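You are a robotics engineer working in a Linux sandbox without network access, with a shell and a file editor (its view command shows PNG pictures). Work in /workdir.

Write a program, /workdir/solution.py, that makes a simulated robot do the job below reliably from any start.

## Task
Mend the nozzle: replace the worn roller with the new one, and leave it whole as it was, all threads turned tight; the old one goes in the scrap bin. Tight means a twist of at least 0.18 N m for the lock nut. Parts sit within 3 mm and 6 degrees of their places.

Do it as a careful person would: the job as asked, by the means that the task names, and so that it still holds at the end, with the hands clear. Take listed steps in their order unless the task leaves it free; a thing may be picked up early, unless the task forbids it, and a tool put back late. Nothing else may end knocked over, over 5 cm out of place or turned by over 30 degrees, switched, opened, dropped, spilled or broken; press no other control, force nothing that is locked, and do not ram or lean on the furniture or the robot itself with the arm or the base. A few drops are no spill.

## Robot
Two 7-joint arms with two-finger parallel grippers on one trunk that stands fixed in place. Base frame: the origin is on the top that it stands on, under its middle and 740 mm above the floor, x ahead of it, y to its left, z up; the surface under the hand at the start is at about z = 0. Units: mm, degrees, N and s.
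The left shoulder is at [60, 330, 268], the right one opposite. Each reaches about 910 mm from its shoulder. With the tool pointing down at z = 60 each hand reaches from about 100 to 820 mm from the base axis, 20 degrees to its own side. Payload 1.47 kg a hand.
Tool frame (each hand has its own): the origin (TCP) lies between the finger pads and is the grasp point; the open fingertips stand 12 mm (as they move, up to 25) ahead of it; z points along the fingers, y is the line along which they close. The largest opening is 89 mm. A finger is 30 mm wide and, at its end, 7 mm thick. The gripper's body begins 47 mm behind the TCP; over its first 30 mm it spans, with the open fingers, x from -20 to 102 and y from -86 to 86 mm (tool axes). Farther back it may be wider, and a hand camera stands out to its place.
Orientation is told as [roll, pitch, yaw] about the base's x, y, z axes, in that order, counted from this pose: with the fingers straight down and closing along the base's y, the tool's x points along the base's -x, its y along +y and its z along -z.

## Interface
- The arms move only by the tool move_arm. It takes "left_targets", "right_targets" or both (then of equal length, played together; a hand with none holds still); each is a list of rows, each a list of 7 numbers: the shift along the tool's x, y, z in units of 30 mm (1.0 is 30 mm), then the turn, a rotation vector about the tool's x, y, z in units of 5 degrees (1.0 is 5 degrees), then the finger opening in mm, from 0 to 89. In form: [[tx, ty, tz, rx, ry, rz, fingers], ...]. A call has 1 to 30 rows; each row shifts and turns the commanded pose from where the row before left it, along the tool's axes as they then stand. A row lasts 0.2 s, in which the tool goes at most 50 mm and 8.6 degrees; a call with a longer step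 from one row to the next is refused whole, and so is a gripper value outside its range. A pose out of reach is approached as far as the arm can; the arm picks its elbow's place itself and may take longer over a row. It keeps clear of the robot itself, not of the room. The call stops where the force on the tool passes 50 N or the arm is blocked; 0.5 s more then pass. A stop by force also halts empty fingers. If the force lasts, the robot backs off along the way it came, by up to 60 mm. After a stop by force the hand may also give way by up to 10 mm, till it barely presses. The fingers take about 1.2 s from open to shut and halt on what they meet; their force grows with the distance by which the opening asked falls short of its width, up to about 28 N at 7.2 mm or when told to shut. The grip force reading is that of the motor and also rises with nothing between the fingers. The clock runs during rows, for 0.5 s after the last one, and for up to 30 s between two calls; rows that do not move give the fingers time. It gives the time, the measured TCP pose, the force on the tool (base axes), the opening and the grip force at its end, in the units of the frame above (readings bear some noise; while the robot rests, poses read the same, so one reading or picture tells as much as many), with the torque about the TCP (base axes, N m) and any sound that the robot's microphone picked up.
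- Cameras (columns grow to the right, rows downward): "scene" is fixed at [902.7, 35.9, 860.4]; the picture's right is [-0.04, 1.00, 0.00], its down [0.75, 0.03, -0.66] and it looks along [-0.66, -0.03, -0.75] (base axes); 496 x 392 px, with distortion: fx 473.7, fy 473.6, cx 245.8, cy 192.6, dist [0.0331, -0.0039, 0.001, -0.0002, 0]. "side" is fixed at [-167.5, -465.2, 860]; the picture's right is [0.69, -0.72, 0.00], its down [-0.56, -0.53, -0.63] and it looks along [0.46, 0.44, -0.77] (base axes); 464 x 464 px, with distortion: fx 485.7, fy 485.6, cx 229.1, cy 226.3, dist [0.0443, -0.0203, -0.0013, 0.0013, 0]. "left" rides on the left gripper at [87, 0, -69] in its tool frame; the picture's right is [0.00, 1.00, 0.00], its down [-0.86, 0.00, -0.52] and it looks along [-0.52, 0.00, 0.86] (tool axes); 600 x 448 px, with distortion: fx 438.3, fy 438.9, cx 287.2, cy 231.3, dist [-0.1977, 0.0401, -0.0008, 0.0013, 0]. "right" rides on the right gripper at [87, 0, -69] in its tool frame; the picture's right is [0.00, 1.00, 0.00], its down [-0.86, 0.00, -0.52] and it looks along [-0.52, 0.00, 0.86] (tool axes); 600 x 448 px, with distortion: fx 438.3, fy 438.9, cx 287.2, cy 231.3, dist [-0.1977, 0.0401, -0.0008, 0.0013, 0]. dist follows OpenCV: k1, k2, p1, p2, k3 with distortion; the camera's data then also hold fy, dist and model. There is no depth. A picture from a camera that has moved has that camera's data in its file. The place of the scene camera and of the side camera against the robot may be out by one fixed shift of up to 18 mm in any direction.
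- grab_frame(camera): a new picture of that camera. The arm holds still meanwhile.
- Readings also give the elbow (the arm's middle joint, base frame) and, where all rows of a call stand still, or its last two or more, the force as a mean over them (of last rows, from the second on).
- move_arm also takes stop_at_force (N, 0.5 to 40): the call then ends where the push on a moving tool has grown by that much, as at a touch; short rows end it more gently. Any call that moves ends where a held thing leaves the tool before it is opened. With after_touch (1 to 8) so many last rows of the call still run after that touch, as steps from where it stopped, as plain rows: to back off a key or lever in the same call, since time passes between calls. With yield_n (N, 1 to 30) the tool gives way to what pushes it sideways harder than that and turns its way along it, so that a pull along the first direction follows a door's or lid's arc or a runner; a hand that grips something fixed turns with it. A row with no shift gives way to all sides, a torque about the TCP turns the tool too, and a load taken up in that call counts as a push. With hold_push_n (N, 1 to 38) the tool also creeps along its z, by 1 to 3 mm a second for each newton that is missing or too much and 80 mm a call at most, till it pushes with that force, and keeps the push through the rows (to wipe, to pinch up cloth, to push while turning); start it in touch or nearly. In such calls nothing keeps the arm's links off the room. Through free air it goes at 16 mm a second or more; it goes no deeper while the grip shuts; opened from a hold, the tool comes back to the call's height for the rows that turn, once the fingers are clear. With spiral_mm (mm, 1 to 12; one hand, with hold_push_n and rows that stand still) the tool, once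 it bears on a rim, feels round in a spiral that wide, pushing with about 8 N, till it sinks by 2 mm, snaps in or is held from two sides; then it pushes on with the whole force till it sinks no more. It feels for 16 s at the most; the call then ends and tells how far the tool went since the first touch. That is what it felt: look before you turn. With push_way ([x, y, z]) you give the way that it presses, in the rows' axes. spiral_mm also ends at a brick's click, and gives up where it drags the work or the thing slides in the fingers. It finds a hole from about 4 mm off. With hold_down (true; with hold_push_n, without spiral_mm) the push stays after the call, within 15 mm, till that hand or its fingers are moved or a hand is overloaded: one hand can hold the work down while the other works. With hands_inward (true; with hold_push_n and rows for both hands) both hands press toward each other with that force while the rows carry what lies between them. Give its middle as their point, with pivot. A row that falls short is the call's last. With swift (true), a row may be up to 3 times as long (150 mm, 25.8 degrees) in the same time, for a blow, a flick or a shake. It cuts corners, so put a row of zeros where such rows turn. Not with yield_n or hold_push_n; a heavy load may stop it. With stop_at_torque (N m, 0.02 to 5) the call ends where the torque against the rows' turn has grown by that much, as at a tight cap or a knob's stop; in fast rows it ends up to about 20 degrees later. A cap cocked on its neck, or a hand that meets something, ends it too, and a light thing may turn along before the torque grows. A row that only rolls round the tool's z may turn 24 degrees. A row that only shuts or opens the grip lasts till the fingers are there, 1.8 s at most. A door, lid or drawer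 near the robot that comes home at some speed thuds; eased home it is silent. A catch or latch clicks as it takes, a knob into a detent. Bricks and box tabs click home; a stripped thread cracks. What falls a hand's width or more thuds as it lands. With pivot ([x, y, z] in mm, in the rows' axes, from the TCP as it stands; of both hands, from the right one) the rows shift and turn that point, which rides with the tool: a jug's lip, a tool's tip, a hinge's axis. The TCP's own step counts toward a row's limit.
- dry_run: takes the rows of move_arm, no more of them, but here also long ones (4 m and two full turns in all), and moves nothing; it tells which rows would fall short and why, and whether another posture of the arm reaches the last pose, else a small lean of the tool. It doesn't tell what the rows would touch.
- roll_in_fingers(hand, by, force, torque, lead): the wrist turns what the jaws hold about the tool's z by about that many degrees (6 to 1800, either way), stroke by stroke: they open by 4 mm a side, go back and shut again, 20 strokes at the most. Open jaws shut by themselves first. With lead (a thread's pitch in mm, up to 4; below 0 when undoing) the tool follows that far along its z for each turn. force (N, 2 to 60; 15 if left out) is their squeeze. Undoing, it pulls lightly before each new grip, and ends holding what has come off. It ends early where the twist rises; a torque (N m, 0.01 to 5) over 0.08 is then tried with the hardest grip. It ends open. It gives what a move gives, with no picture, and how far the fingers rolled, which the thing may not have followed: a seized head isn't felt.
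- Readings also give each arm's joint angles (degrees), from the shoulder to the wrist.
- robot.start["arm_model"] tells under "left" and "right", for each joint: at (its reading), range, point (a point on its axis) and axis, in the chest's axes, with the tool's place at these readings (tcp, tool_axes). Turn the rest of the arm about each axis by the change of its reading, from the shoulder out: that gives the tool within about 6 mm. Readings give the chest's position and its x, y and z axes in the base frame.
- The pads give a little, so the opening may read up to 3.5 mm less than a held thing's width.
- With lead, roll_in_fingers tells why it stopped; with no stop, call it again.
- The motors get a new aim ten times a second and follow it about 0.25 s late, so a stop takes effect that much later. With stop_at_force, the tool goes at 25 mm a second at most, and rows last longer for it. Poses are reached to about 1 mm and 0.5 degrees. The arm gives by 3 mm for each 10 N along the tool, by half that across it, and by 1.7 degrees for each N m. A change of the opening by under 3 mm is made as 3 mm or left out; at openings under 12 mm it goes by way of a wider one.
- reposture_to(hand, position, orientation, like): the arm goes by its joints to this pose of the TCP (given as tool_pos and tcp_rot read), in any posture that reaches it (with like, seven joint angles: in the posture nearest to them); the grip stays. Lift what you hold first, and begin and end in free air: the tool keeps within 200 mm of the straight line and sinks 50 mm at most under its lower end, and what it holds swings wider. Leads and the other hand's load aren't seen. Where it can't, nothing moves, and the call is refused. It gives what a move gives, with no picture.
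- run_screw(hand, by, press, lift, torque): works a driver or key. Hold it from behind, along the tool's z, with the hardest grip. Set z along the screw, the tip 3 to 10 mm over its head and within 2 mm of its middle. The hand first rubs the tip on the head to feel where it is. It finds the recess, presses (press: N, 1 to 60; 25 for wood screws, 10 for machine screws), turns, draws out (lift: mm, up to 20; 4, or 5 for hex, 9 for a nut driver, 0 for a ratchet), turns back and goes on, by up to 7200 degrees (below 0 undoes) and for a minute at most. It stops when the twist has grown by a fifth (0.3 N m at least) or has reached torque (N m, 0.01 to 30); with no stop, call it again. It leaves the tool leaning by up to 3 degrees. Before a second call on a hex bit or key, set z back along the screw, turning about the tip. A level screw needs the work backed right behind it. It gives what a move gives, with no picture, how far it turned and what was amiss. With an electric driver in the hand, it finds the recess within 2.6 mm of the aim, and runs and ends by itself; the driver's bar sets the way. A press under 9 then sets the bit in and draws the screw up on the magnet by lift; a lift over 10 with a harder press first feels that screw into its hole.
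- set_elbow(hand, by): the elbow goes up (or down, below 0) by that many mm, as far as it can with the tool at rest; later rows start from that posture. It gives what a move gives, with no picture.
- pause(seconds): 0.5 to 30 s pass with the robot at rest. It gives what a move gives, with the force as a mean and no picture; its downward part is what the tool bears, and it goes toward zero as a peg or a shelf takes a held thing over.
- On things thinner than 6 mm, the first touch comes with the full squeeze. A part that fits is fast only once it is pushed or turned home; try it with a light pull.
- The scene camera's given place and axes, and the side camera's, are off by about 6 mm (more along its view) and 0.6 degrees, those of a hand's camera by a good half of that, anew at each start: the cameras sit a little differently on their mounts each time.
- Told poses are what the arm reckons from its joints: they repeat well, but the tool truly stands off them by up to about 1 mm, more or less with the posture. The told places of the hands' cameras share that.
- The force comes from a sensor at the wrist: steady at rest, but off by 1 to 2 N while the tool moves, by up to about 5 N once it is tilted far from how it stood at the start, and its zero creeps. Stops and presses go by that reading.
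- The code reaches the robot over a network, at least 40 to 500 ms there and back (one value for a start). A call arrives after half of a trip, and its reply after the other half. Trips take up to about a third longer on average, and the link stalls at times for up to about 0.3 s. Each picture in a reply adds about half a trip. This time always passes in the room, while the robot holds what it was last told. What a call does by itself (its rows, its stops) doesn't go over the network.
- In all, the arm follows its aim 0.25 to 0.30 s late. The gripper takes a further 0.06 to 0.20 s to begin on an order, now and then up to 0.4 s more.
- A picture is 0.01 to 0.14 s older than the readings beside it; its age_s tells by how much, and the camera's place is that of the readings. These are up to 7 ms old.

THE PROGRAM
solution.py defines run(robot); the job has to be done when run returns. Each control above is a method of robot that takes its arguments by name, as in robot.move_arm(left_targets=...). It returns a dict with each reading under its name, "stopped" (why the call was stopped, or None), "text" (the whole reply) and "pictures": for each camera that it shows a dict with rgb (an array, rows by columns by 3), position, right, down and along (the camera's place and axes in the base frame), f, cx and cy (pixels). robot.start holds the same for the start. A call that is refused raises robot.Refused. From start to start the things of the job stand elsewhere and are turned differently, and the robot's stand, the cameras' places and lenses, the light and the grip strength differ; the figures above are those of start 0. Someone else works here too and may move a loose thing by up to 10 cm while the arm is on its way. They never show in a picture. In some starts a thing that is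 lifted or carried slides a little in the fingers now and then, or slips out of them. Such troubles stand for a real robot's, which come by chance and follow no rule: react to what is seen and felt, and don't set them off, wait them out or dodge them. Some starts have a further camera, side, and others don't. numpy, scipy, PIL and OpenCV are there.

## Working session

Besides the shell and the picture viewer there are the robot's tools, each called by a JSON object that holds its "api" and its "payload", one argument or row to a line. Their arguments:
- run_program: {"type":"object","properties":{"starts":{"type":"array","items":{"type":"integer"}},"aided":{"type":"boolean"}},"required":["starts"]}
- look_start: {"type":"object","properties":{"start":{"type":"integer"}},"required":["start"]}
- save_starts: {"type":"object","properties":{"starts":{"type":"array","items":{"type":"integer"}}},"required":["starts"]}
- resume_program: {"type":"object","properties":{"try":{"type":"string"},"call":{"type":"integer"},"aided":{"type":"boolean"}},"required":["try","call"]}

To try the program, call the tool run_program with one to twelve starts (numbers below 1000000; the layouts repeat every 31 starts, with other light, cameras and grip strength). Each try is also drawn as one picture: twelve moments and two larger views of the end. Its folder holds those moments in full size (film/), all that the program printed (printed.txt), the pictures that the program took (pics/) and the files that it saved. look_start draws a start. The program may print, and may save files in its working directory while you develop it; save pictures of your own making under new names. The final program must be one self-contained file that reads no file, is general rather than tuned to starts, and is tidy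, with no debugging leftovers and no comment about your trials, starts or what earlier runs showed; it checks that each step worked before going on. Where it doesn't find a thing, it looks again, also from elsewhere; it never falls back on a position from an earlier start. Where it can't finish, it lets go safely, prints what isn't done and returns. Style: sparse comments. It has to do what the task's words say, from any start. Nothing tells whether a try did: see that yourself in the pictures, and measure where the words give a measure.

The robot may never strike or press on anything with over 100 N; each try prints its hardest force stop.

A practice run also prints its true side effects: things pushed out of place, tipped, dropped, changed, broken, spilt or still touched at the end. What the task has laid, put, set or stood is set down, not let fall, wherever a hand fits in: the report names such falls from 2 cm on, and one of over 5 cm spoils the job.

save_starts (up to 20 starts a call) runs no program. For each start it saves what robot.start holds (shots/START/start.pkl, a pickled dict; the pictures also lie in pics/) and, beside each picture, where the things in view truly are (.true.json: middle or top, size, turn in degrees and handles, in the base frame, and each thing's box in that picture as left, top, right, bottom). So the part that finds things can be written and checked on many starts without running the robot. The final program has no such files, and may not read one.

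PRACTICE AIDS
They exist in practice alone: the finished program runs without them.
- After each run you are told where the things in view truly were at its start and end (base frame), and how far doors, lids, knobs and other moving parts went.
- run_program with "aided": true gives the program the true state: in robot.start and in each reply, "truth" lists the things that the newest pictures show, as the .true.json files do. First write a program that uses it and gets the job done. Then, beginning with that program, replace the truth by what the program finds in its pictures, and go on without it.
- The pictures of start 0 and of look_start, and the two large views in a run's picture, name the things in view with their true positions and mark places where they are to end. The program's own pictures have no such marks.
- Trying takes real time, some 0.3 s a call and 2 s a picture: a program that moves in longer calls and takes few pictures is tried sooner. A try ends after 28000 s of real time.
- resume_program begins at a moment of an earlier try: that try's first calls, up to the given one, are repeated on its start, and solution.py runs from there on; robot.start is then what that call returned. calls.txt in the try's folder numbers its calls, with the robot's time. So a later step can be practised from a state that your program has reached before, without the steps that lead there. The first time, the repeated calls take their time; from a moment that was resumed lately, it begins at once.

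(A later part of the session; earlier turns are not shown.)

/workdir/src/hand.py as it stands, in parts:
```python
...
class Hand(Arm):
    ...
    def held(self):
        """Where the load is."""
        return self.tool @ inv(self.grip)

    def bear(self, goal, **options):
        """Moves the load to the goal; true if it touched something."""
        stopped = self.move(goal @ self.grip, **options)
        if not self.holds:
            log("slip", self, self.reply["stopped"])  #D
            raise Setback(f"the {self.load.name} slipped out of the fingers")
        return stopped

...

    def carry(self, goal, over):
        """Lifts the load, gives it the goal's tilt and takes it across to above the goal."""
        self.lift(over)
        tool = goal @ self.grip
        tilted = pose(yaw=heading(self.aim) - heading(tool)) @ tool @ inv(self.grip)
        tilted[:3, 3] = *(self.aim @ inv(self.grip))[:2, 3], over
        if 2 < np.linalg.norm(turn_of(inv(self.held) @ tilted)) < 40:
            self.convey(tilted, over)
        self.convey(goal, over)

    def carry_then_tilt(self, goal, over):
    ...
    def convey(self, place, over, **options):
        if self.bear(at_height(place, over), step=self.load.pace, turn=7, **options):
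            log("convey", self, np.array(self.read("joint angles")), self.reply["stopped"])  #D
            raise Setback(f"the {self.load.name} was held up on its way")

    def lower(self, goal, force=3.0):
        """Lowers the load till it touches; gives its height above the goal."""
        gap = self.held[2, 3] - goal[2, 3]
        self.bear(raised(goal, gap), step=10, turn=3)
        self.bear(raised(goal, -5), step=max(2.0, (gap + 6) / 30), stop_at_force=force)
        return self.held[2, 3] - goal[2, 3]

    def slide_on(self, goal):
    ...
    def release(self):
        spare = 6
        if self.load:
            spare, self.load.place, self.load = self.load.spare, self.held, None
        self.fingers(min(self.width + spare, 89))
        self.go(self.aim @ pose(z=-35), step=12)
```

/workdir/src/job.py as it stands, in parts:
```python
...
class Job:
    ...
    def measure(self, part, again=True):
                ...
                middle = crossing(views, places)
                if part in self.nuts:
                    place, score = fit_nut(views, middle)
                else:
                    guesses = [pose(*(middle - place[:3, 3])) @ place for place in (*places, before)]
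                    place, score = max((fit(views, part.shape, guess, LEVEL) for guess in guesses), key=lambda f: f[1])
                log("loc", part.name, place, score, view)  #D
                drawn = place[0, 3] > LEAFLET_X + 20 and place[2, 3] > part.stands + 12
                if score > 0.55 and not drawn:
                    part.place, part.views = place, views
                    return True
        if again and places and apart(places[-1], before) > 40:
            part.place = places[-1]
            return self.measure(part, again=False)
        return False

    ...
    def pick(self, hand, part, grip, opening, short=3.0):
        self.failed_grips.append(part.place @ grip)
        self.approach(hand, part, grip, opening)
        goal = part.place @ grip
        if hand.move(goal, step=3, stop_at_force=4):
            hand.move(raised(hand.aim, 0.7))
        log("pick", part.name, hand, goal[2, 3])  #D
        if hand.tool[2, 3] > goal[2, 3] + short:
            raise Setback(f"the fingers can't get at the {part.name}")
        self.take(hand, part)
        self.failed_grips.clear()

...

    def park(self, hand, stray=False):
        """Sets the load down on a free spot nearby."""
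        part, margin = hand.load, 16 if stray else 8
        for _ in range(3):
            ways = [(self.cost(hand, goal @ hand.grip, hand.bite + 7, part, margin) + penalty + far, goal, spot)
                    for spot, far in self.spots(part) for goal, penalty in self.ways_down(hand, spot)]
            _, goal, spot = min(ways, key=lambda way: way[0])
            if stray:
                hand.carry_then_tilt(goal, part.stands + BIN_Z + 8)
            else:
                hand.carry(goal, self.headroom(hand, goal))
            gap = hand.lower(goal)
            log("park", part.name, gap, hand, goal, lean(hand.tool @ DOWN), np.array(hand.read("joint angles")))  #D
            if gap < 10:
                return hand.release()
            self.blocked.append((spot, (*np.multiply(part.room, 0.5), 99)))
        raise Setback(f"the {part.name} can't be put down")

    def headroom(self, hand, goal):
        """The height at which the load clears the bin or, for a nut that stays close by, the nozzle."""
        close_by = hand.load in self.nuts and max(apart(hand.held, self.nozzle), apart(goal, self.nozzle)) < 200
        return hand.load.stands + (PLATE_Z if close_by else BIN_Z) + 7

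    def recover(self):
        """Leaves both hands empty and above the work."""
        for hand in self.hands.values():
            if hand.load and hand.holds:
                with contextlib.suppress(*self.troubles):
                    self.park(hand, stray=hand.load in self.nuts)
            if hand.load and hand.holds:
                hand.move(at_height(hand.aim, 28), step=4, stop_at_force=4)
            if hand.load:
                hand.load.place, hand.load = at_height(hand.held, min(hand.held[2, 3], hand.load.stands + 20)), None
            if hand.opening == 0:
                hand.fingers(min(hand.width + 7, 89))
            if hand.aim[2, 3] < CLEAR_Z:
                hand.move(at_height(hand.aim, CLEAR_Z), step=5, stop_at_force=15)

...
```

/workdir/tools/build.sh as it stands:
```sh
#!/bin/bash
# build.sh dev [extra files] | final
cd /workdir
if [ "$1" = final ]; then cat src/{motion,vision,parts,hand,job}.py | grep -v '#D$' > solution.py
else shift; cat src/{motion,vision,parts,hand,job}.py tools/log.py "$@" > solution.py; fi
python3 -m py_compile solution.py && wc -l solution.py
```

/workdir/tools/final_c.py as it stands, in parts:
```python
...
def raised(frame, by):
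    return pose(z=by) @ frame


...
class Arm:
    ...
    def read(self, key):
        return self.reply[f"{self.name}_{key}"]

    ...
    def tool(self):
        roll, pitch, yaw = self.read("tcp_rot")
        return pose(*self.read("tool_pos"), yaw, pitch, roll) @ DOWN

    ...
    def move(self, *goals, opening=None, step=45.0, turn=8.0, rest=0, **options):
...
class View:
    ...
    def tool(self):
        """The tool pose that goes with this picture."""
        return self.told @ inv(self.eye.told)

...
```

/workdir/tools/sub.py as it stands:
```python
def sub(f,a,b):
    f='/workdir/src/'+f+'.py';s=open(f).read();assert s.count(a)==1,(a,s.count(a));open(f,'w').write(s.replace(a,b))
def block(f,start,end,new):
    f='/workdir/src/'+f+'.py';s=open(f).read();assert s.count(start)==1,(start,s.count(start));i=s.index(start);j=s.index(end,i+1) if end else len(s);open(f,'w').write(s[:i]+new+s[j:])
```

{"api": "run_program", "payload": {
  "starts": [122,123,124,125,126,127,128,129,130,131,132,133]
}}

```text
start 122: the program ran to its end; ended at 1023 s after 494 calls; force stops 0; side effects: none; picture: runs/053_start122/film.png
truly, at the start (base frame, mm): new roller middle [366.0, -347.0, 20.0], turned 114.0 degrees; sole plate middle [306.0, -30.0, 45.0], turned -90.0 degrees; lock nut middle [352.0, 46.0, 46.0], turned -90.0 degrees; lock nut middle [352.0, -106.0, 46.0], turned -90.0 degrees; worn roller middle [284.0, -30.0, 36.0], turned -90.0 degrees; scrap bin top [265.0, 295.0, 8.0], turned -90.0 degrees; leaflet middle [584.0, -39.0, 133.0], turned -81.0 degrees; turbo nozzle middle [338.0, -30.0, 31.0], turned -90.0 degrees; scrap bin middle [265.0, 295.0, 35.0], turned -90.0 degrees
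truly, at the end (base frame, mm): new roller middle [284.0, -30.0, 36.0], turned -90.0 degrees; sole plate middle [304.0, -30.0, 45.0], turned -90.0 degrees; lock nut middle [352.0, 46.0, 46.0], turned -110.0 degrees; lock nut middle [351.0, -106.0, 46.0], turned 59.0 degrees; worn roller middle [267.0, 298.0, 29.0], turned -90.0 degrees; scrap bin top [265.0, 295.0, 8.0], turned -90.0 degrees; scrap bin middle [265.0, 295.0, 35.0], turned -90.0 degrees
Setback: the new roller slipped out of the fingers.
The nozzle is mended.

start 123: the program ran to its end; ended at 1003 s after 500 calls; force stops 0; side effects: none; picture: runs/053_start123/film.png
truly, at the start (base frame, mm): new roller middle [200.0, -184.0, 24.0], turned 164.0 degrees; sole plate middle [306.0, 70.0, 45.0], turned -90.0 degrees; lock nut middle [352.0, 146.0, 46.0], turned -90.0 degrees; lock nut middle [352.0, -6.0, 46.0], turned -90.0 degrees; worn roller middle [284.0, 70.0, 36.0], turned -90.0 degrees; scrap bin top [265.0, 395.0, 8.0], turned -90.0 degrees; leaflet middle [599.0, 7.0, 133.0], turned -101.0 degrees; scrap bin middle [265.0, 395.0, 35.0], turned -90.0 degrees; turbo nozzle middle [339.0, 70.0, 31.0], turned -90.0 degrees
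truly, at the end (base frame, mm): new roller middle [283.0, 71.0, 36.0], turned -90.0 degrees; sole plate middle [304.0, 71.0, 45.0], turned -90.0 degrees; lock nut middle [351.0, 146.0, 46.0], turned -93.0 degrees; lock nut middle [351.0, -6.0, 46.0], turned 65.0 degrees; worn roller middle [266.0, 392.0, 28.0], turned 90.0 degrees; scrap bin top [265.0, 395.0, 8.0], turned -90.0 degrees; scrap bin middle [265.0, 395.0, 35.0], turned -90.0 degrees
The nozzle is mended.

start 124: the program ran to its end; ended at 1114 s after 503 calls; force stops 0; side effects: none; picture: runs/053_start124/film.png
truly, at the start (base frame, mm): new roller middle [277.0, -348.0, 23.0], turned 124.0 degrees; sole plate middle [306.0, 20.0, 45.0], turned -90.0 degrees; lock nut middle [352.0, 96.0, 46.0], turned -90.0 degrees; lock nut middle [352.0, -56.0, 46.0], turned -90.0 degrees; worn roller middle [284.0, 20.0, 36.0], turned -90.0 degrees; scrap bin top [265.0, 345.0, 8.0], turned -90.0 degrees; leaflet middle [581.0, 80.0, 133.0], turned -100.0 degrees; scrap bin middle [265.0, 345.0, 35.0], turned -90.0 degrees; turbo nozzle middle [339.0, 20.0, 31.0], turned -90.0 degrees
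truly, at the end (base frame, mm): new roller middle [284.0, 20.0, 36.0], turned -90.0 degrees; sole plate middle [306.0, 21.0, 45.0], turned -91.0 degrees; lock nut middle [352.0, 96.0, 46.0], turned -39.0 degrees; lock nut middle [351.0, -56.0, 46.0], turned 54.0 degrees; worn roller middle [267.0, 343.0, 28.0], turned 90.0 degrees; scrap bin top [265.0, 345.0, 8.0], turned -90.0 degrees; scrap bin middle [265.0, 345.0, 35.0], turned -90.0 degrees
The nozzle is mended.

start 125: the program ran to its end; ended at 975 s after 491 calls; force stops 0; side effects: none; picture: runs/053_start125/film.png
truly, at the start (base frame, mm): new roller middle [264.0, -239.0, 23.0], turned 167.0 degrees; sole plate middle [306.0, 20.0, 45.0], turned -90.0 degrees; lock nut middle [352.0, 96.0, 46.0], turned -90.0 degrees; lock nut middle [352.0, -56.0, 46.0], turned -90.0 degrees; worn roller middle [284.0, 20.0, 36.0], turned -90.0 degrees; scrap bin top [265.0, 345.0, 8.0], turned -90.0 degrees; leaflet middle [594.0, -77.0, 133.0], turned -78.0 degrees; turbo nozzle middle [339.0, 20.0, 31.0], turned -90.0 degrees; scrap bin middle [265.0, 345.0, 35.0], turned -90.0 degrees
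truly, at the end (base frame, mm): new roller middle [283.0, 19.0, 36.0], turned -90.0 degrees; sole plate middle [304.0, 19.0, 45.0], turned -90.0 degrees; lock nut middle [351.0, 96.0, 46.0], turned -103.0 degrees; lock nut middle [351.0, -56.0, 46.0], turned 55.0 degrees; worn roller middle [265.0, 344.0, 28.0], turned 90.0 degrees; scrap bin top [265.0, 345.0, 8.0], turned -90.0 degrees; scrap bin middle [265.0, 345.0, 35.0], turned -90.0 degrees
The nozzle is mended.

start 126: the program ran to its end; ended at 1147 s after 539 calls; force stops 0; side effects: none; picture: runs/053_start126/film.png
truly, at the start (base frame, mm): new roller middle [170.0, -498.0, 23.0], turned -141.0 degrees; sole plate middle [306.0, -130.0, 45.0], turned -90.0 degrees; lock nut middle [352.0, -54.0, 46.0], turned -90.0 degrees; lock nut middle [352.0, -206.0, 46.0], turned -90.0 degrees; worn roller middle [284.0, -130.0, 36.0], turned -90.0 degrees; scrap bin top [265.0, 195.0, 8.0], turned -90.0 degrees; turbo nozzle middle [338.0, -130.0, 31.0], turned -90.0 degrees; leaflet middle [613.0, -134.0, 133.0], turned -98.0 degrees; scrap bin middle [265.0, 195.0, 35.0], turned -90.0 degrees
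truly, at the end (base frame, mm): new roller middle [283.0, -129.0, 36.0], turned 90.0 degrees; sole plate middle [305.0, -129.0, 45.0], turned -90.0 degrees; lock nut middle [351.0, -53.0, 46.0], turned 145.0 degrees; lock nut middle [351.0, -205.0, 46.0], turned 52.0 degrees; worn roller middle [266.0, 196.0, 28.0], turned -90.0 degrees; scrap bin top [265.0, 195.0, 8.0], turned -90.0 degrees; scrap bin middle [265.0, 195.0, 35.0], turned -90.0 degrees
Setback: the new roller slipped out of the fingers.
Setback: the fingers missed the sole plate.
The nozzle is mended.

start 127: the program ran to its end; ended at 1079 s after 515 calls; force stops 0; side effects: none; picture: runs/053_start127/film.png
truly, at the start (base frame, mm): new roller middle [146.0, -141.0, 20.0], turned -101.0 degrees; sole plate middle [306.0, -130.0, 45.0], turned -90.0 degrees; lock nut middle [352.0, -54.0, 46.0], turned -90.0 degrees; lock nut middle [352.0, -206.0, 46.0], turned -90.0 degrees; worn roller middle [284.0, -130.0, 36.0], turned -90.0 degrees; scrap bin top [265.0, 195.0, 8.0], turned -90.0 degrees; leaflet middle [592.0, -260.0, 133.0], turned -79.0 degrees; turbo nozzle middle [338.0, -130.0, 31.0], turned -90.0 degrees; scrap bin middle [265.0, 195.0, 35.0], turned -90.0 degrees
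truly, at the end (base frame, mm): new roller middle [283.0, -130.0, 36.0], turned -90.0 degrees; sole plate middle [304.0, -130.0, 45.0], turned -90.0 degrees; lock nut middle [351.0, -54.0, 46.0], turned -164.0 degrees; lock nut middle [351.0, -206.0, 46.0], turned 63.0 degrees; worn roller middle [265.0, 194.0, 28.0], turned -90.0 degrees; scrap bin top [265.0, 195.0, 8.0], turned -90.0 degrees; scrap bin middle [265.0, 195.0, 35.0], turned -90.0 degrees
Setback: the worn roller doesn't go into the bin.
The nozzle is mended.

start 128: the program ran to its end; ended at 1136 s after 508 calls; force stops 0; side effects: none; picture: runs/053_start128/film.png
truly, at the start (base frame, mm): new roller middle [231.0, -198.0, 24.0], turned 45.0 degrees; sole plate middle [306.0, 70.0, 45.0], turned -90.0 degrees; lock nut middle [352.0, 146.0, 46.0], turned -90.0 degrees; lock nut middle [352.0, -6.0, 46.0], turned -90.0 degrees; worn roller middle [284.0, 70.0, 36.0], turned -90.0 degrees; scrap bin top [265.0, 395.0, 8.0], turned -90.0 degrees; leaflet middle [589.0, -41.0, 133.0], turned -94.0 degrees; scrap bin middle [265.0, 395.0, 35.0], turned -90.0 degrees; turbo nozzle middle [339.0, 70.0, 31.0], turned -90.0 degrees
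truly, at the end (base frame, mm): new roller middle [283.0, 70.0, 36.0], turned 90.0 degrees; sole plate middle [305.0, 71.0, 45.0], turned -90.0 degrees; lock nut middle [351.0, 147.0, 46.0], turned -126.0 degrees; lock nut middle [351.0, -5.0, 46.0], turned 55.0 degrees; worn roller middle [265.0, 395.0, 28.0], turned 90.0 degrees; scrap bin top [265.0, 395.0, 8.0], turned -90.0 degrees; scrap bin middle [265.0, 395.0, 35.0], turned -90.0 degrees
Setback: the fingers missed the lock nut.
The nozzle is mended.

start 129: the program ran to its end; ended at 1150 s after 564 calls; force stops 0; side effects: none; picture: runs/053_start129/film.png
truly, at the start (base frame, mm): new roller middle [154.0, -172.0, 23.0], turned -36.0 degrees; sole plate middle [306.0, 70.0, 45.0], turned -90.0 degrees; lock nut middle [352.0, 146.0, 46.0], turned -90.0 degrees; lock nut middle [352.0, -6.0, 46.0], turned -90.0 degrees; worn roller middle [284.0, 70.0, 36.0], turned -90.0 degrees; scrap bin top [265.0, 395.0, 8.0], turned -90.0 degrees; turbo nozzle middle [339.0, 70.0, 31.0], turned -90.0 degrees; leaflet middle [567.0, 79.0, 133.0], turned -93.0 degrees; scrap bin middle [265.0, 395.0, 35.0], turned -90.0 degrees
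truly, at the end (base frame, mm): new roller middle [284.0, 69.0, 36.0], turned 90.0 degrees; sole plate middle [306.0, 70.0, 45.0], turned -91.0 degrees; lock nut middle [353.0, 145.0, 46.0], turned 168.0 degrees; lock nut middle [351.0, -7.0, 46.0], turned -98.0 degrees; worn roller middle [267.0, 395.0, 28.0], turned 90.0 degrees; scrap bin top [265.0, 395.0, 8.0], turned -90.0 degrees; scrap bin middle [265.0, 395.0, 35.0], turned -90.0 degrees
Setback: the right hand was held up (out of reach).
Setback: the new roller doesn't find its slot.
The nozzle is mended.

start 130: the program ran to its end; ended at 994 s after 520 calls; force stops 0; side effects: none; picture: runs/053_start130/film.png
truly, at the start (base frame, mm): new roller middle [232.0, -291.0, 24.0], turned -30.0 degrees; sole plate middle [306.0, -30.0, 45.0], turned -90.0 degrees; lock nut middle [352.0, 46.0, 46.0], turned -90.0 degrees; lock nut middle [352.0, -106.0, 46.0], turned -90.0 degrees; worn roller middle [284.0, -30.0, 36.0], turned -90.0 degrees; scrap bin top [265.0, 295.0, 8.0], turned -90.0 degrees; leaflet middle [578.0, -156.0, 133.0], turned -89.0 degrees; turbo nozzle middle [338.0, -30.0, 31.0], turned -90.0 degrees; scrap bin middle [265.0, 295.0, 35.0], turned -90.0 degrees
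truly, at the end (base frame, mm): new roller middle [284.0, -31.0, 36.0], turned 90.0 degrees; sole plate middle [305.0, -30.0, 45.0], turned -90.0 degrees; lock nut middle [352.0, 45.0, 46.0], turned 69.0 degrees; lock nut middle [351.0, -107.0, 46.0], turned 49.0 degrees; worn roller middle [265.0, 297.0, 28.0], turned -90.0 degrees; scrap bin top [265.0, 295.0, 8.0], turned -90.0 degrees; scrap bin middle [265.0, 295.0, 35.0], turned -90.0 degrees
Setback: the fingers missed the sole plate.
The nozzle is mended.

start 131: the program ran to its end; ended at 1045 s after 526 calls; force stops 0; side effects: none; picture: runs/053_start131/film.png
truly, at the start (base frame, mm): new roller middle [252.0, -168.0, 24.0], turned 38.0 degrees; sole plate middle [306.0, 70.0, 45.0], turned -90.0 degrees; lock nut middle [352.0, 146.0, 46.0], turned -90.0 degrees; lock nut middle [352.0, -6.0, 46.0], turned -90.0 degrees; worn roller middle [284.0, 70.0, 36.0], turned -90.0 degrees; scrap bin top [265.0, 395.0, 8.0], turned -90.0 degrees; leaflet middle [578.0, 130.0, 133.0], turned -96.0 degrees; scrap bin middle [265.0, 395.0, 35.0], turned -90.0 degrees; turbo nozzle middle [339.0, 70.0, 31.0], turned -90.0 degrees
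truly, at the end (base frame, mm): new roller middle [284.0, 71.0, 36.0], turned 90.0 degrees; sole plate middle [306.0, 70.0, 45.0], turned -90.0 degrees; lock nut middle [352.0, 146.0, 46.0], turned 156.0 degrees; lock nut middle [351.0, -6.0, 46.0], turned 36.0 degrees; worn roller middle [265.0, 397.0, 28.0], turned 90.0 degrees; scrap bin top [265.0, 395.0, 8.0], turned -90.0 degrees; scrap bin middle [265.0, 395.0, 35.0], turned -90.0 degrees
Setback: the new roller slipped out of the fingers.
Setback: the lock nut slipped out of the fingers.
The nozzle is mended.

start 132: the program ran to its end; ended at 1013 s after 510 calls; force stops 0; side effects: none; picture: runs/053_start132/film.png
truly, at the start (base frame, mm): new roller middle [226.0, -470.0, 24.0], turned 162.0 degrees; sole plate middle [306.0, -130.0, 45.0], turned -90.0 degrees; lock nut middle [352.0, -54.0, 46.0], turned -90.0 degrees; lock nut middle [352.0, -206.0, 46.0], turned -90.0 degrees; worn roller middle [284.0, -130.0, 36.0], turned -90.0 degrees; scrap bin top [265.0, 195.0, 8.0], turned -90.0 degrees; turbo nozzle middle [339.0, -130.0, 31.0], turned -90.0 degrees; leaflet middle [603.0, -71.0, 133.0], turned -97.0 degrees; scrap bin middle [265.0, 195.0, 35.0], turned -90.0 degrees
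truly, at the end (base frame, mm): new roller middle [284.0, -129.0, 36.0], turned 90.0 degrees; sole plate middle [305.0, -129.0, 45.0], turned -91.0 degrees; lock nut middle [352.0, -54.0, 46.0], turned -35.0 degrees; lock nut middle [351.0, -206.0, 46.0], turned 53.0 degrees; worn roller middle [265.0, 196.0, 28.0], turned -90.0 degrees; scrap bin top [265.0, 195.0, 8.0], turned -90.0 degrees; scrap bin middle [265.0, 195.0, 35.0], turned -90.0 degrees
The nozzle is mended.

start 133: the program ran to its end; ended at 1141 s after 565 calls; force stops 1, the hardest at 50 N; side effects: none; picture: runs/053_start133/film.png
truly, at the start (base frame, mm): new roller middle [297.0, -286.0, 21.0], turned 102.0 degrees; sole plate middle [306.0, 70.0, 45.0], turned -90.0 degrees; lock nut middle [352.0, 146.0, 46.0], turned -90.0 degrees; lock nut middle [352.0, -6.0, 46.0], turned -90.0 degrees; worn roller middle [284.0, 70.0, 36.0], turned -90.0 degrees; scrap bin top [265.0, 395.0, 8.0], turned -90.0 degrees; leaflet middle [581.0, 3.0, 133.0], turned -89.0 degrees; turbo nozzle middle [339.0, 70.0, 31.0], turned -90.0 degrees; scrap bin middle [265.0, 395.0, 35.0], turned -90.0 degrees
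truly, at the end (base frame, mm): new roller middle [284.0, 70.0, 36.0], turned -90.0 degrees; sole plate middle [306.0, 72.0, 45.0], turned -90.0 degrees; lock nut middle [351.0, 147.0, 46.0], turned 100.0 degrees; lock nut middle [352.0, -5.0, 46.0], turned 77.0 degrees; worn roller middle [250.0, 389.0, 28.0], turned -96.0 degrees; scrap bin top [246.0, 387.0, 8.0], turned -96.0 degrees; scrap bin middle [246.0, 387.0, 35.0], turned -96.0 degrees
Setback: the worn roller is caught.
Setback: the fingers can't get at the new roller.
The nozzle is mended.
```

```bash
cd /workdir; sed -n '/^== taking off the sole/,/^== putting in/p' runs/053_start133/log.txt | cut -c1-200; echo; sed -n '/^== taking off the sole/,/^== scrapping/p' runs/053_start127/log.txt | cut -c1-200; echo; grep -B5 -A3 'held up' runs/053_start129/log.txt | cut -c1-200;  grep -B8 -A3 'its slot' runs/053_start129/log.txt | cut -c1-200
```

```text
== taking off the sole plate 437.9 call 217
loc scrap bin <266.2 395 -2 / -0.3 0 0> 0.89
elbow [l t444 p 336.9 436 321.4 F -0 0 0 T -0.03 -0.05 0.01 w88.8] (-113 420 493) (20.6 -49.9 -26.2 138.3 -24 81.9 33.6)
loc worn roller <284.9 71.1 35.5 / 0.2 -0 0.4> 0.93
hover worn roller (0.3 -1 0.2) 0.8
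feel [l t464 p 285.2 70.7 67.9 F -2 2 7 T 0.05 -0.23 0.06 w41.2]
feel [l t468 p 284.5 71 66 F -0 0 -0 T -0.01 0.02 0.02 w41.2]
worn [l t472 p 284.6 70.6 51.1 F -0 0 1 T 0.25 -0.04 0.04 w39.6]
!! Setback: the worn roller is caught.
park worn roller 16.66 [l t485 p 403.1 -212.6 52.3 F 0 -0 0 T 0.04 -0.01 0 w35.2 STOP] <404 -212 20 / 0 0 0> 0.36 (42.1 47 21.4 81.1 -18.6 55.3 -22.3)
park worn roller 16.36 [l t500 p 396.8 423.4 52 F -0 -0 0 T -0.01 0 -0.02 w35.2 STOP] <396 424 20 / 0 0 0> 0.36 (-6.6 -2 -9.1 153.3 -0.2 28.9 -105.6)
slip [l t505 p 318.5 204.8 117.5 F 0 -0 4 T -0.03 0.02 0.02 w0.0 STOP] stopped in row 10 (left hand): the force on the tool passed its limit at 50 N (the readings are from after the stop); the command
loc scrap bin <247.1 388.4 -1.8 / 0.1 0 -6.1> 0.92
loc worn roller <317.8 219.2 61.6 / -23.8 2.2 -14.4> 0.78
hover worn roller (0.4 -0.1 0.3) 0.65
pick worn roller [l t527 p 314.2 199.4 88.8 F 0 0 0 T -0.01 0.01 0.01 w51.6] 88.32
worn [l t529 p 314.1 199.4 88.5 F -0 0 0 T 0.01 -0.04 0.03 w40.8]
held worn roller <-0 -0 0.8 / -0.3 0 0> 0.5
held worn roller <-0 0 1.2 / -1.1 -0 -0> 0.59
bin -0.11 [l t545 p 244.4 360 44.5 F 0 0 -1 T -0.06 0.01 0.01 w40.8 STOP]
elbow [l t549 p 244.7 359.5 125.8 F -0 0 0 T -0.04 -0.01 0 w46.8] (-127.8 556 314) (42.1 -87.3 -52.3 172.5 -52.4 91.8 120.1)
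loc scrap bin <247 387.6 -1.8 / -0.1 0 -6.1> 0.96
elbow [l t554 p 303.9 445.6 321 F 0 -0 0 T 0.01 -0.02 0.01 w88.8] (-136.1 412.1 476.9) (16.9 -54.7 -23.7 140.7 -25 86.3 47.3)
loc worn roller <249.9 389.4 27.1 / -0.2 -0 -6.1> 0.88
== scrapping the worn roller 560.1 call 281
loc new roller <298 -284.8 20 / -0 -0 12.1> 0.8
roll -24.31
hover new roller (-0.2 -1.7 -0.1) 0.77
pick new roller [r t581 p 299.9 -361.1 88.2 F -1 -1 -0 T 0.16 -0.13 0.03 w52.0] 36.23
!! Setback: the fingers can't get at the new roller.
loc new roller <298.4 -285.9 20 / -0 0 12.1> 0.79
roll -26.1
elbow [r t587 p 280.8 -315.3 207.4 F -0 -0 -0 T 0.02 -0.05 0 w88.8] (-112.9 -166.9 448.1) (-35.8 -60.8 36.7 156.8 24.1 81.2 99.6)
hover new roller (-0.3 -0.1 0.3) 0.8
pick new roller [r t599 p 300.8 -315.9 36.9 F -0 -1 -0 T 0.18 -0.07 0.04 w52.0] 36.24
grip <3.9 -30.1 16.8 / 166.9 0.2 -90.1>
park new roller 2.31 [r t615 p 391.1 -437.7 39.2 F -1 -0 -2 T -0.01 -0.1 -0.01 w40.8 STOP] <388 -408 20 / 0 0 0> 13.4 (83.4 -43.5 -99.2 138.3 -52.8 64.2 113.4)
elbow [r t619 p 398.6 -437.8 125 F -1 -1 -0 T 0.08 -0.13 -0.02 w46.8] (57.8 -527.1 491) (74.1 -41.7 -82.3 134.1 -42.9 75.3 109.1)
elbow [r t622 p 386.6 -441 209.8 F -0 -0 -0 T 0.05 -0.06 0 w88.4] (-32 -452 523.1) (38.9 -37.2 -46.3 142.6 -36.3 69.2 103.8)
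loc new roller <386.4 -408 19.2 / 0.2 -0 0.4> 0.78
roll -0.56
shell <352.4 71.6 -0 / 0 -0 0.6> 1
hover new roller (-0.7 -0.1 0) 0.77
pick new roller [r t642 p 386.8 -438.1 34.1 F -1 -1 -0 T 0.14 -0.09 0.01 w51.6] 34.15
grip <0 -30.1 15 / -180 -0.2 -89.9>
held new roller <-0.6 -0.7 1.1 / -0.2 0 0.2> 0.7
low end 0.88 [r t660 p 284.5 101.4 87.5 F -2 -1 -2 T 0.11 -0.05 -0.17 w39.6]
pushed 7 [r t669 p 284.1 95.9 89.7 F -3 8 -1 T 0.41 0.03 -0.38 w39.6]
level [r t671 p 284 98.7 77.7 F -2 9 -1 T 0.29 0.01 -0.37 w39.6]
down [r t672 p 284.6 98.9 71.4 F -3 6 0 T -0.08 -0.01 -0.45 w39.6]
loc new roller <286 68.6 36.4 / -0 0.4 -179.7> 0.78
== putting in the new roller 686.1 call 345

== taking off the sole plate 434.4 call 203
loc scrap bin <264.1 195.1 -1.7 / 0.2 0 -0> 1
loc worn roller <282.7 -143.1 36.5 / 0.2 0 -0.1> 0.78
hover worn roller (0.5 0.1 -0.1) 0.73
feel [l t470 p 283.1 -144 63.6 F 0 -0 -1 T 0.08 0.03 0 w40.7]
worn [l t473 p 282.4 -143.4 51.5 F -0 -0 -0 T -0.02 -0.05 0.03 w39.5]
held worn roller <0.3 -0 -0.7 / 0 0 -0> 0.54
held worn roller <-0.2 -0 1.2 / 1.1 -0 0.2> 0.5
bin 57.22 [l t484 p 264.2 194.6 100.2 F -0 0 -2 T -0.02 -0.02 -0.01 w39.5 STOP]
!! Setback: the worn roller doesn't go into the bin.
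park worn roller 0.82 [l t495 p 384.6 358.9 35.8 F -1 0 0 T 0.38 0.01 0.06 w39.5 STOP] <384 360 20 / 0 0 0> 0.72 (-2 -2.9 -3.3 158.9 0.7 23.5 -95.9)
loc scrap bin <264.2 195.4 -2.6 / 0.4 0 -0> 0.89
loc worn roller <383.9 372.1 19.2 / 0.3 -0 0> 0.52
loc worn roller <384.2 371.6 19 / 0.4 0 0.1> 0.49
loc worn roller <384.3 371.4 19 / 0.2 -0.3 0.1> 0.53
leaflet <497.3 -280.1 0 / 0 0 10.8> <591.6 -262.1 0 / 0 0 10.8>
elbow [r t530 p 397.8 -131.7 398.9 F -1 -0 -1 T -0.01 -0.17 0.05 w88.9] (-154.1 -179 410.1) (-27.3 -68.7 43 139 40.4 56.9 -0.3)
hint worn roller <383.3 371 16.5 / 1.5 -0 -0.1>
loc worn roller <383.5 372.3 19.1 / -0.7 -0 -0> 0.57
hover worn roller (1.2 1.4 -0.1) 0.56
pick worn roller [l t556 p 386.2 375.1 36 F 0 0 -0 T 0 0.02 0 w52.1] 35.12
worn [l t558 p 386.4 375.3 36 F -1 0 0 T -0.09 -0.02 0 w39.5]
held worn roller <0.2 -0 0.4 / 0.2 0 -0.1> 0.36
held worn roller <0.1 -0.4 1.1 / 1.3 -0 0> 0.31
held worn roller <0.2 0.2 0.2 / 0.2 0 -0.1> 0.29
held worn roller <0.2 -1.9 3.9 / 7.5 -0.1 -0> 0.21
held worn roller <1.4 -0.1 -1.1 / -20.4 0.2 0.2> 0.11
held worn roller <0.2 -0 1.7 / 1 0 -0.1> 0.49
bin 0.9 [l t573 p 264.7 197.3 45.8 F -0 0 -2 T 0.02 0 0 w39.5 STOP]
loc scrap bin <264.1 195.2 -1.8 / 0.1 0 0.1> 0.99
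elbow [l t583 p 288.8 172.8 216.1 F -0 0 -0 T -0.05 -0.01 0 w88.9] (-150 292.8 476.1) (-2.9 -54.3 30.4 157.1 30.3 68.3 -37.8)
loc worn roller <263.5 194.7 28.1 / -0.3 0 0.1> 0.89
== scrapping the worn roller 587.4 call 282

low end -0.09 [r t556 p 283 115.1 88.1 F -0 -0 -2 T 0.12 -0.04 0.01 w39.6]
pushed 5.5 [r t563 p 282.9 110.3 90.4 F -0 7 -1 T 0.37 -0.01 -0.12 w39.6]
level [r t565 p 283 112.5 78.9 F -1 3 5 T 0.66 0.05 -0.06 w39.6]
down [r t566 p 283 112.6 76.2 F -1 -0 10 T 0.56 0.13 -0.12 w39.6]
heldup [r t570 p 283.1 110.2 104.6 F -0 -0 -0 T 0.07 -0.07 0.01 w45.9] <283 112 111.1 / 180 -1 91> (173.2 -55.8 -96 116.7 -60.6 70.6 11.5)
!! Setback: the right hand was held up (out of reach).
unwind [r t571 p 282.6 110.4 124.9 F -0 -0 -0 T 0.06 -0.07 0.01 w45.9] (172.4 -54.5 -93.7 115.8 -58.5 72.4 10.7)
loc new roller <284 69.7 51.2 / 7.7 -0 0.1> 0.78
roll 0.65
unwind [r t571 p 282.6 110.4 124.9 F -0 -0 -0 T 0.06 -0.07 0.01 w45.9] (172.4 -54.5 -93.7 115.8 -58.5 72.4 10.7)
loc new roller <284 69.7 51.2 / 7.7 -0 0.1> 0.78
roll 0.65
hover new roller (-0.3 1.2 0) 0.8
pick new roller [l t596 p 283.9 97.9 69.3 F -1 -1 0 T 0.11 -0.12 -0.03 w52.2] 70.17
grip <-0 -29.2 14.2 / 179.9 -0 -90.1>
held new roller <0.5 -0.2 0.4 / -0.1 0 0.1> 0.7
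low end 3.06 [l t612 p 284.8 40.3 88.3 F -2 -1 4 T 0.73 -0.01 0.12 w39.6]
!! Setback: the new roller doesn't find its slot.
park new roller 0.5 [l t628 p 399.9 -182.5 34.8 F -1 -0 -0 T 0.2 -0.07 0.01 w39.6 STOP] <400 -212 20 / 0 0 180> 0.22 (54.4 41.4 2.6 90.5 -2.6 48.2 147.8)
loc new roller <400.7 -212.4 19.5 / 0 0 0.2> 0.79
roll 1.12
```

```bash
cd /workdir && sed -n '/^== scrapping/,/^heldup/p' runs/053_start129/log.txt | cut -c1-200; grep -h '^heldup\|^convey' runs/04[238]_*/log.txt runs/053*/log.txt | cut -c1-220; echo; for f in runs/04[238]_*/log.txt runs/053*/log.txt; do grep -A1 '^down' $f | grep '^elbow' | sed 's/.*) (/(/' ; done | awk '{gsub(/[()]/,"");printf "%d/%d ",$1,$3}'
```

```text
== scrapping the worn roller 516 call 255
elbow [r t521 p 155.2 -139.7 210.1 F -0 -1 -0 T 0.1 -0.03 0.01 w88.8] (-206 -389 386.9) (17.9 -75.2 29.9 164 35.8 85.8 -64.6)
loc new roller <154.7 -171.4 21.5 / -1.6 0 54.7> 0.77
roll -1.61
elbow [r t525 p 184.1 -156.4 210.6 F -0 -0 -0 T 0.03 -0.07 0.01 w88.8] (-185.9 -427 405.1) (26.4 -71.8 25.3 165.7 23.6 76.7 2.9)
shell <352 71.8 -0 / 0 -0 1> 1
hover new roller (-0.3 0.7 0.2) 0.76
pick new roller [r t541 p 117.2 -145.5 35.5 F -0 -0 -0 T 0.06 -0.04 0.02 w52.2] 35.41
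grip <0.1 -44.6 15.4 / 180 0 -89.8>
held new roller <-1 -1.1 1.5 / -0.5 0 0.2> 0.7
low end -0.09 [r t556 p 283 115.1 88.1 F -0 -0 -2 T 0.12 -0.04 0.01 w39.6]
pushed 5.5 [r t563 p 282.9 110.3 90.4 F -0 7 -1 T 0.37 -0.01 -0.12 w39.6]
level [r t565 p 283 112.5 78.9 F -1 3 5 T 0.66 0.05 -0.06 w39.6]
down [r t566 p 283 112.6 76.2 F -1 -0 10 T 0.56 0.13 -0.12 w39.6]
heldup [r t570 p 283.1 110.2 104.6 F -0 -0 -0 T 0.07 -0.07 0.01 w45.9] <283 112 111.1 / 180 -1 91> (173.2 -55.8 -96 116.7 -60.6 70.6 11.5)
heldup [r t543 p 285.6 -319.9 124 F 1 1 -0 T -0.12 0.09 -0.02 w51.9] <285.9 -319.9 104.5 / -167.2 0.2 -78.2> (-14.1 -65.8 22.7 181.2 29.9 53.5 59.7)
heldup [r t528 p 282.8 44.2 103.7 F 0 0 -0 T -0.01 0 0 w45.9] <284.1 45.6 110.4 / -179.8 -1.9 90.7> (74.3 4.4 -15.3 134.4 2.6 41.2 -34.1)
heldup [r t570 p 283.1 110.2 104.6 F -0 -0 -0 T 0.07 -0.07 0.01 w45.9] <283 112 111.1 / 180 -1 91> (173.2 -55.8 -96 116.7 -60.6 70.6 11.5)

172/-95 159/-81 12/-29 118/-55 13/76 74/-36 13/-30 173/-91 34/-38 
```

```bash
cd /workdir && python3 - <<'E'
exec(open('tools/sub.py').read())
sub('job','''    def park(self, hand, stray=False):
        """Sets the load down on a free spot nearby."""
        part, margin = hand.load, 16 if stray else 8
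''','''    def park(self, hand, stray=False, wary=False):
        """Sets the load down on a free spot nearby; warily, which is higher and by feel, where it may hang low."""
        part, margin, gap = hand.load, 16 if stray else 8, math.inf
''')
sub('job','''            else:
                hand.carry(goal, self.headroom(hand, goal))
            gap = hand.lower(goal)
''','''            elif wary:
                hand.carry(goal, self.headroom(hand, goal) + 25, stop_at_force=10)
            else:
                hand.carry(goal, self.headroom(hand, goal))
            before, gap, wary = gap, hand.lower(goal), True
''')
sub('job','''            if gap < 10:
                return hand.release()
''','''            if gap < 10 or abs(gap - before) < 3:  # the same on two spots: the load hangs low
                return hand.release()
''')
sub('job',"self.park(hand, stray=hand.load in self.nuts)","self.park(hand, stray=hand.load in self.nuts, wary=True)")
sub('hand','''    def carry(self, goal, over):
''','''    def carry(self, goal, over, **options):
''')
sub('hand','''            self.convey(tilted, over)
        self.convey(goal, over)
''','''            self.convey(tilted, over, **options)
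        self.convey(goal, over, **options)
''')
sub('hand','''        self.bear(raised(goal, -5), step=max(2.0, (gap + 6) / 30), stop_at_force=force)
        return self.held[2, 3] - goal[2, 3]
''','''        for _ in range(2):  # a stop high above may be the sensor's noise
            self.bear(raised(goal, -5), step=max(2.0, (gap + 6) / 30), stop_at_force=force)
            gap = self.held[2, 3] - goal[2, 3]
            if gap < 25:
                break
        return gap
''')
sub('job','''        if hand.move(goal, step=3, stop_at_force=4):
            hand.move(raised(hand.aim, 0.7))
''','''        for _ in range(2):  # a stop high above may be the sensor's noise
            if hand.move(goal, step=3, stop_at_force=4):
                hand.move(raised(hand.aim, 0.7))
            if hand.tool[2, 3] < goal[2, 3] + 25:
                break
''')
sub('job',"if score > 0.55 and not drawn:","if score > (0.45 if part is self.worn else 0.55) and not drawn:")
E
grep -h '^loc worn' runs/0[345]*/log.txt | awk '{s=$NF; z=$6; if (s<0.62) print}' | cut -c1-90 | head -40; grep -h '^gauge' runs/053*/log.txt | sed 's/ \[.* w/ w/' | sort | uniq -c
```

```text
loc worn roller <396 325.3 19.1 / 0.3 0 -0> 0.58
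loc worn roller <169.3 34.8 503.7 / 6.8 0.1 -2.2> 0
loc worn roller <153.7 50 513.2 / 7.5 0.1 -1.6> 0
loc worn roller <383.9 372.1 19.2 / 0.3 -0 0> 0.52
loc worn roller <384.2 371.6 19 / 0.4 0 0.1> 0.49
loc worn roller <384.3 371.4 19 / 0.2 -0.3 0.1> 0.53
loc worn roller <383.5 372.3 19.1 / -0.7 -0 -0> 0.57
loc worn roller <375 39.3 220.7 / 1.1 0 -0.1> 0.36
loc worn roller <356.2 68.8 172.2 / -1.6 -0 -0.7> 0.06
loc worn roller <166.3 37.6 498.6 / 8 0.1 -1.5> 0
      2 gauge w25.1]
      7 gauge w25.2]
      1 gauge w25.3]
      1 gauge w25.6]
      2 gauge w25.8]
      7 gauge w25.9]
      5 gauge w26.0]
      1 gauge w26.1]
      1 gauged w21.6]
```

```bash
cd /workdir && tools/build.sh final && python3 tools/lint.py | grep -v comment; wc -l solution.py; python3 -c "import ast;ast.parse(open('solution.py').read())"; cp solution.py tools/final_d.py; diff tools/final_c.py tools/final_d.py
```

```text
1516 solution.py
unused local held_plate_shape {'_camera'}
unused def run
unused attrs set()
1516 solution.py
455a456,467
> def rear_light(view, plate):
>     """How light the plate's rear bar shows against its front bar. The edges alone fit either way round."""
>     lights = []
>     for x, half in ((-100, 100), (-36.5, 24)):
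>         pixels = view.project(apply(plate, [(x, y, PLATE_Z) for y in np.linspace(-half, half, 21)]))
>         columns, rows = pixels[view.inside(pixels)].round().astype(int).T
>         if not len(rows):
>             return 0.85
>         lights.append(np.median(view.rgb[rows, columns].mean(1)) + 1)
>     return min(lights[0] / lights[1], 1)
> 
> 
464,467c476,481
<     plates = best_fit(view, plate_shape, guesses, FREE, 0.6)
<     flat = [plate @ pose(-50, 0, PLATE_Z) @ pose(pitch=math.degrees(plate[2, 0])) @ pose(50, 0, -PLATE_Z)
<             for plate in plates if abs(plate[2, 0]) < 0.1]
<     return best_fit(view, plate_shape, flat, LEVEL, 0.6) or plates
---
>     fits = [f for f in (fit([view], plate_shape, guess, FREE) for guess in guesses) if f[1] > 0.6]
>     if not fits:
>         return []
>     plate = max(fits, key=lambda f: f[1] + rear_light(view, f[0]))[0]
>     flat = plate @ pose(-50, 0, PLATE_Z) @ pose(pitch=math.degrees(plate[2, 0])) @ pose(50, 0, -PLATE_Z)
>     return best_fit(view, plate_shape, [flat] * bool(abs(plate[2, 0]) < 0.1), LEVEL, 0.6) or [plate]
644a659,665
>     def gauge(self, name, width):
>         """Closes only to just under that width: a nut that isn't square to the pads would tip and wedge under them."""
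>         opening = self.opening
>         if self.fingers(width - 3) < width - 1.5:
>             self.fingers(opening)
>             raise Setback(f"the fingers missed the {name}")
> 
674c695
<     def carry(self, goal, over):
---
>     def carry(self, goal, over, **options):
681,682c702,703
<             self.convey(tilted, over)
<         self.convey(goal, over)
---
>             self.convey(tilted, over, **options)
>         self.convey(goal, over, **options)
703,704c724,729
<         self.bear(raised(goal, -5), step=max(2.0, (gap + 6) / 30), stop_at_force=force)
<         return self.held[2, 3] - goal[2, 3]
---
>         for _ in range(2):  # a stop high above may be the sensor's noise
>             self.bear(raised(goal, -5), step=max(2.0, (gap + 6) / 30), stop_at_force=force)
>             gap = self.held[2, 3] - goal[2, 3]
>             if gap < 25:
>                 break
>         return gap
944c969
<                 if score > 0.55 and not drawn:
---
>                 if score > (0.45 if part is self.worn else 0.55) and not drawn:
1034,1035c1059,1063
<         if hand.move(goal, step=3, stop_at_force=4):
<             hand.move(raised(hand.aim, 0.7))
---
>         for _ in range(2):  # a stop high above may be the sensor's noise
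>             if hand.move(goal, step=3, stop_at_force=4):
>                 hand.move(raised(hand.aim, 0.7))
>             if hand.tool[2, 3] < goal[2, 3] + 25:
>                 break
1041a1070,1071
>         if part in self.nuts and abs(hand.tool[:3, 1] @ part.place[:3, 2]) < 0.5:
>             hand.gauge(part.name, 2 * WHEEL[0])
1087,1089c1117,1119
<     def park(self, hand, stray=False):
<         """Sets the load down on a free spot nearby."""
<         part, margin = hand.load, 16 if stray else 8
---
>     def park(self, hand, stray=False, wary=False):
>         """Sets the load down on a free spot nearby; warily, which is higher and by feel, where it may hang low."""
>         part, margin, gap = hand.load, 16 if stray else 8, math.inf
1095a1126,1127
>             elif wary:
>                 hand.carry(goal, self.headroom(hand, goal) + 25, stop_at_force=10)
1098,1099c1130,1131
<             gap = hand.lower(goal)
<             if gap < 10:
---
>             before, gap, wary = gap, hand.lower(goal), True
>             if gap < 10 or abs(gap - before) < 3:  # the same on two spots: the load hangs low
1114c1146
<                     self.park(hand, stray=hand.load in self.nuts)
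---
>                     self.park(hand, stray=hand.load in self.nuts, wary=True)
1186c1218,1219
<             yaws = [(math.degrees(math.atan2(*-nut.place[1::-1, 2])), turn) for turn in range(0, 360, 90)]
---
>             turns = range(0, 360, 90 if abs(slant - 90) < 20 else 180)  # by its faces only where it is on its rim
>             yaws = [(math.degrees(math.atan2(*-nut.place[1::-1, 2])), turn) for turn in turns]
```

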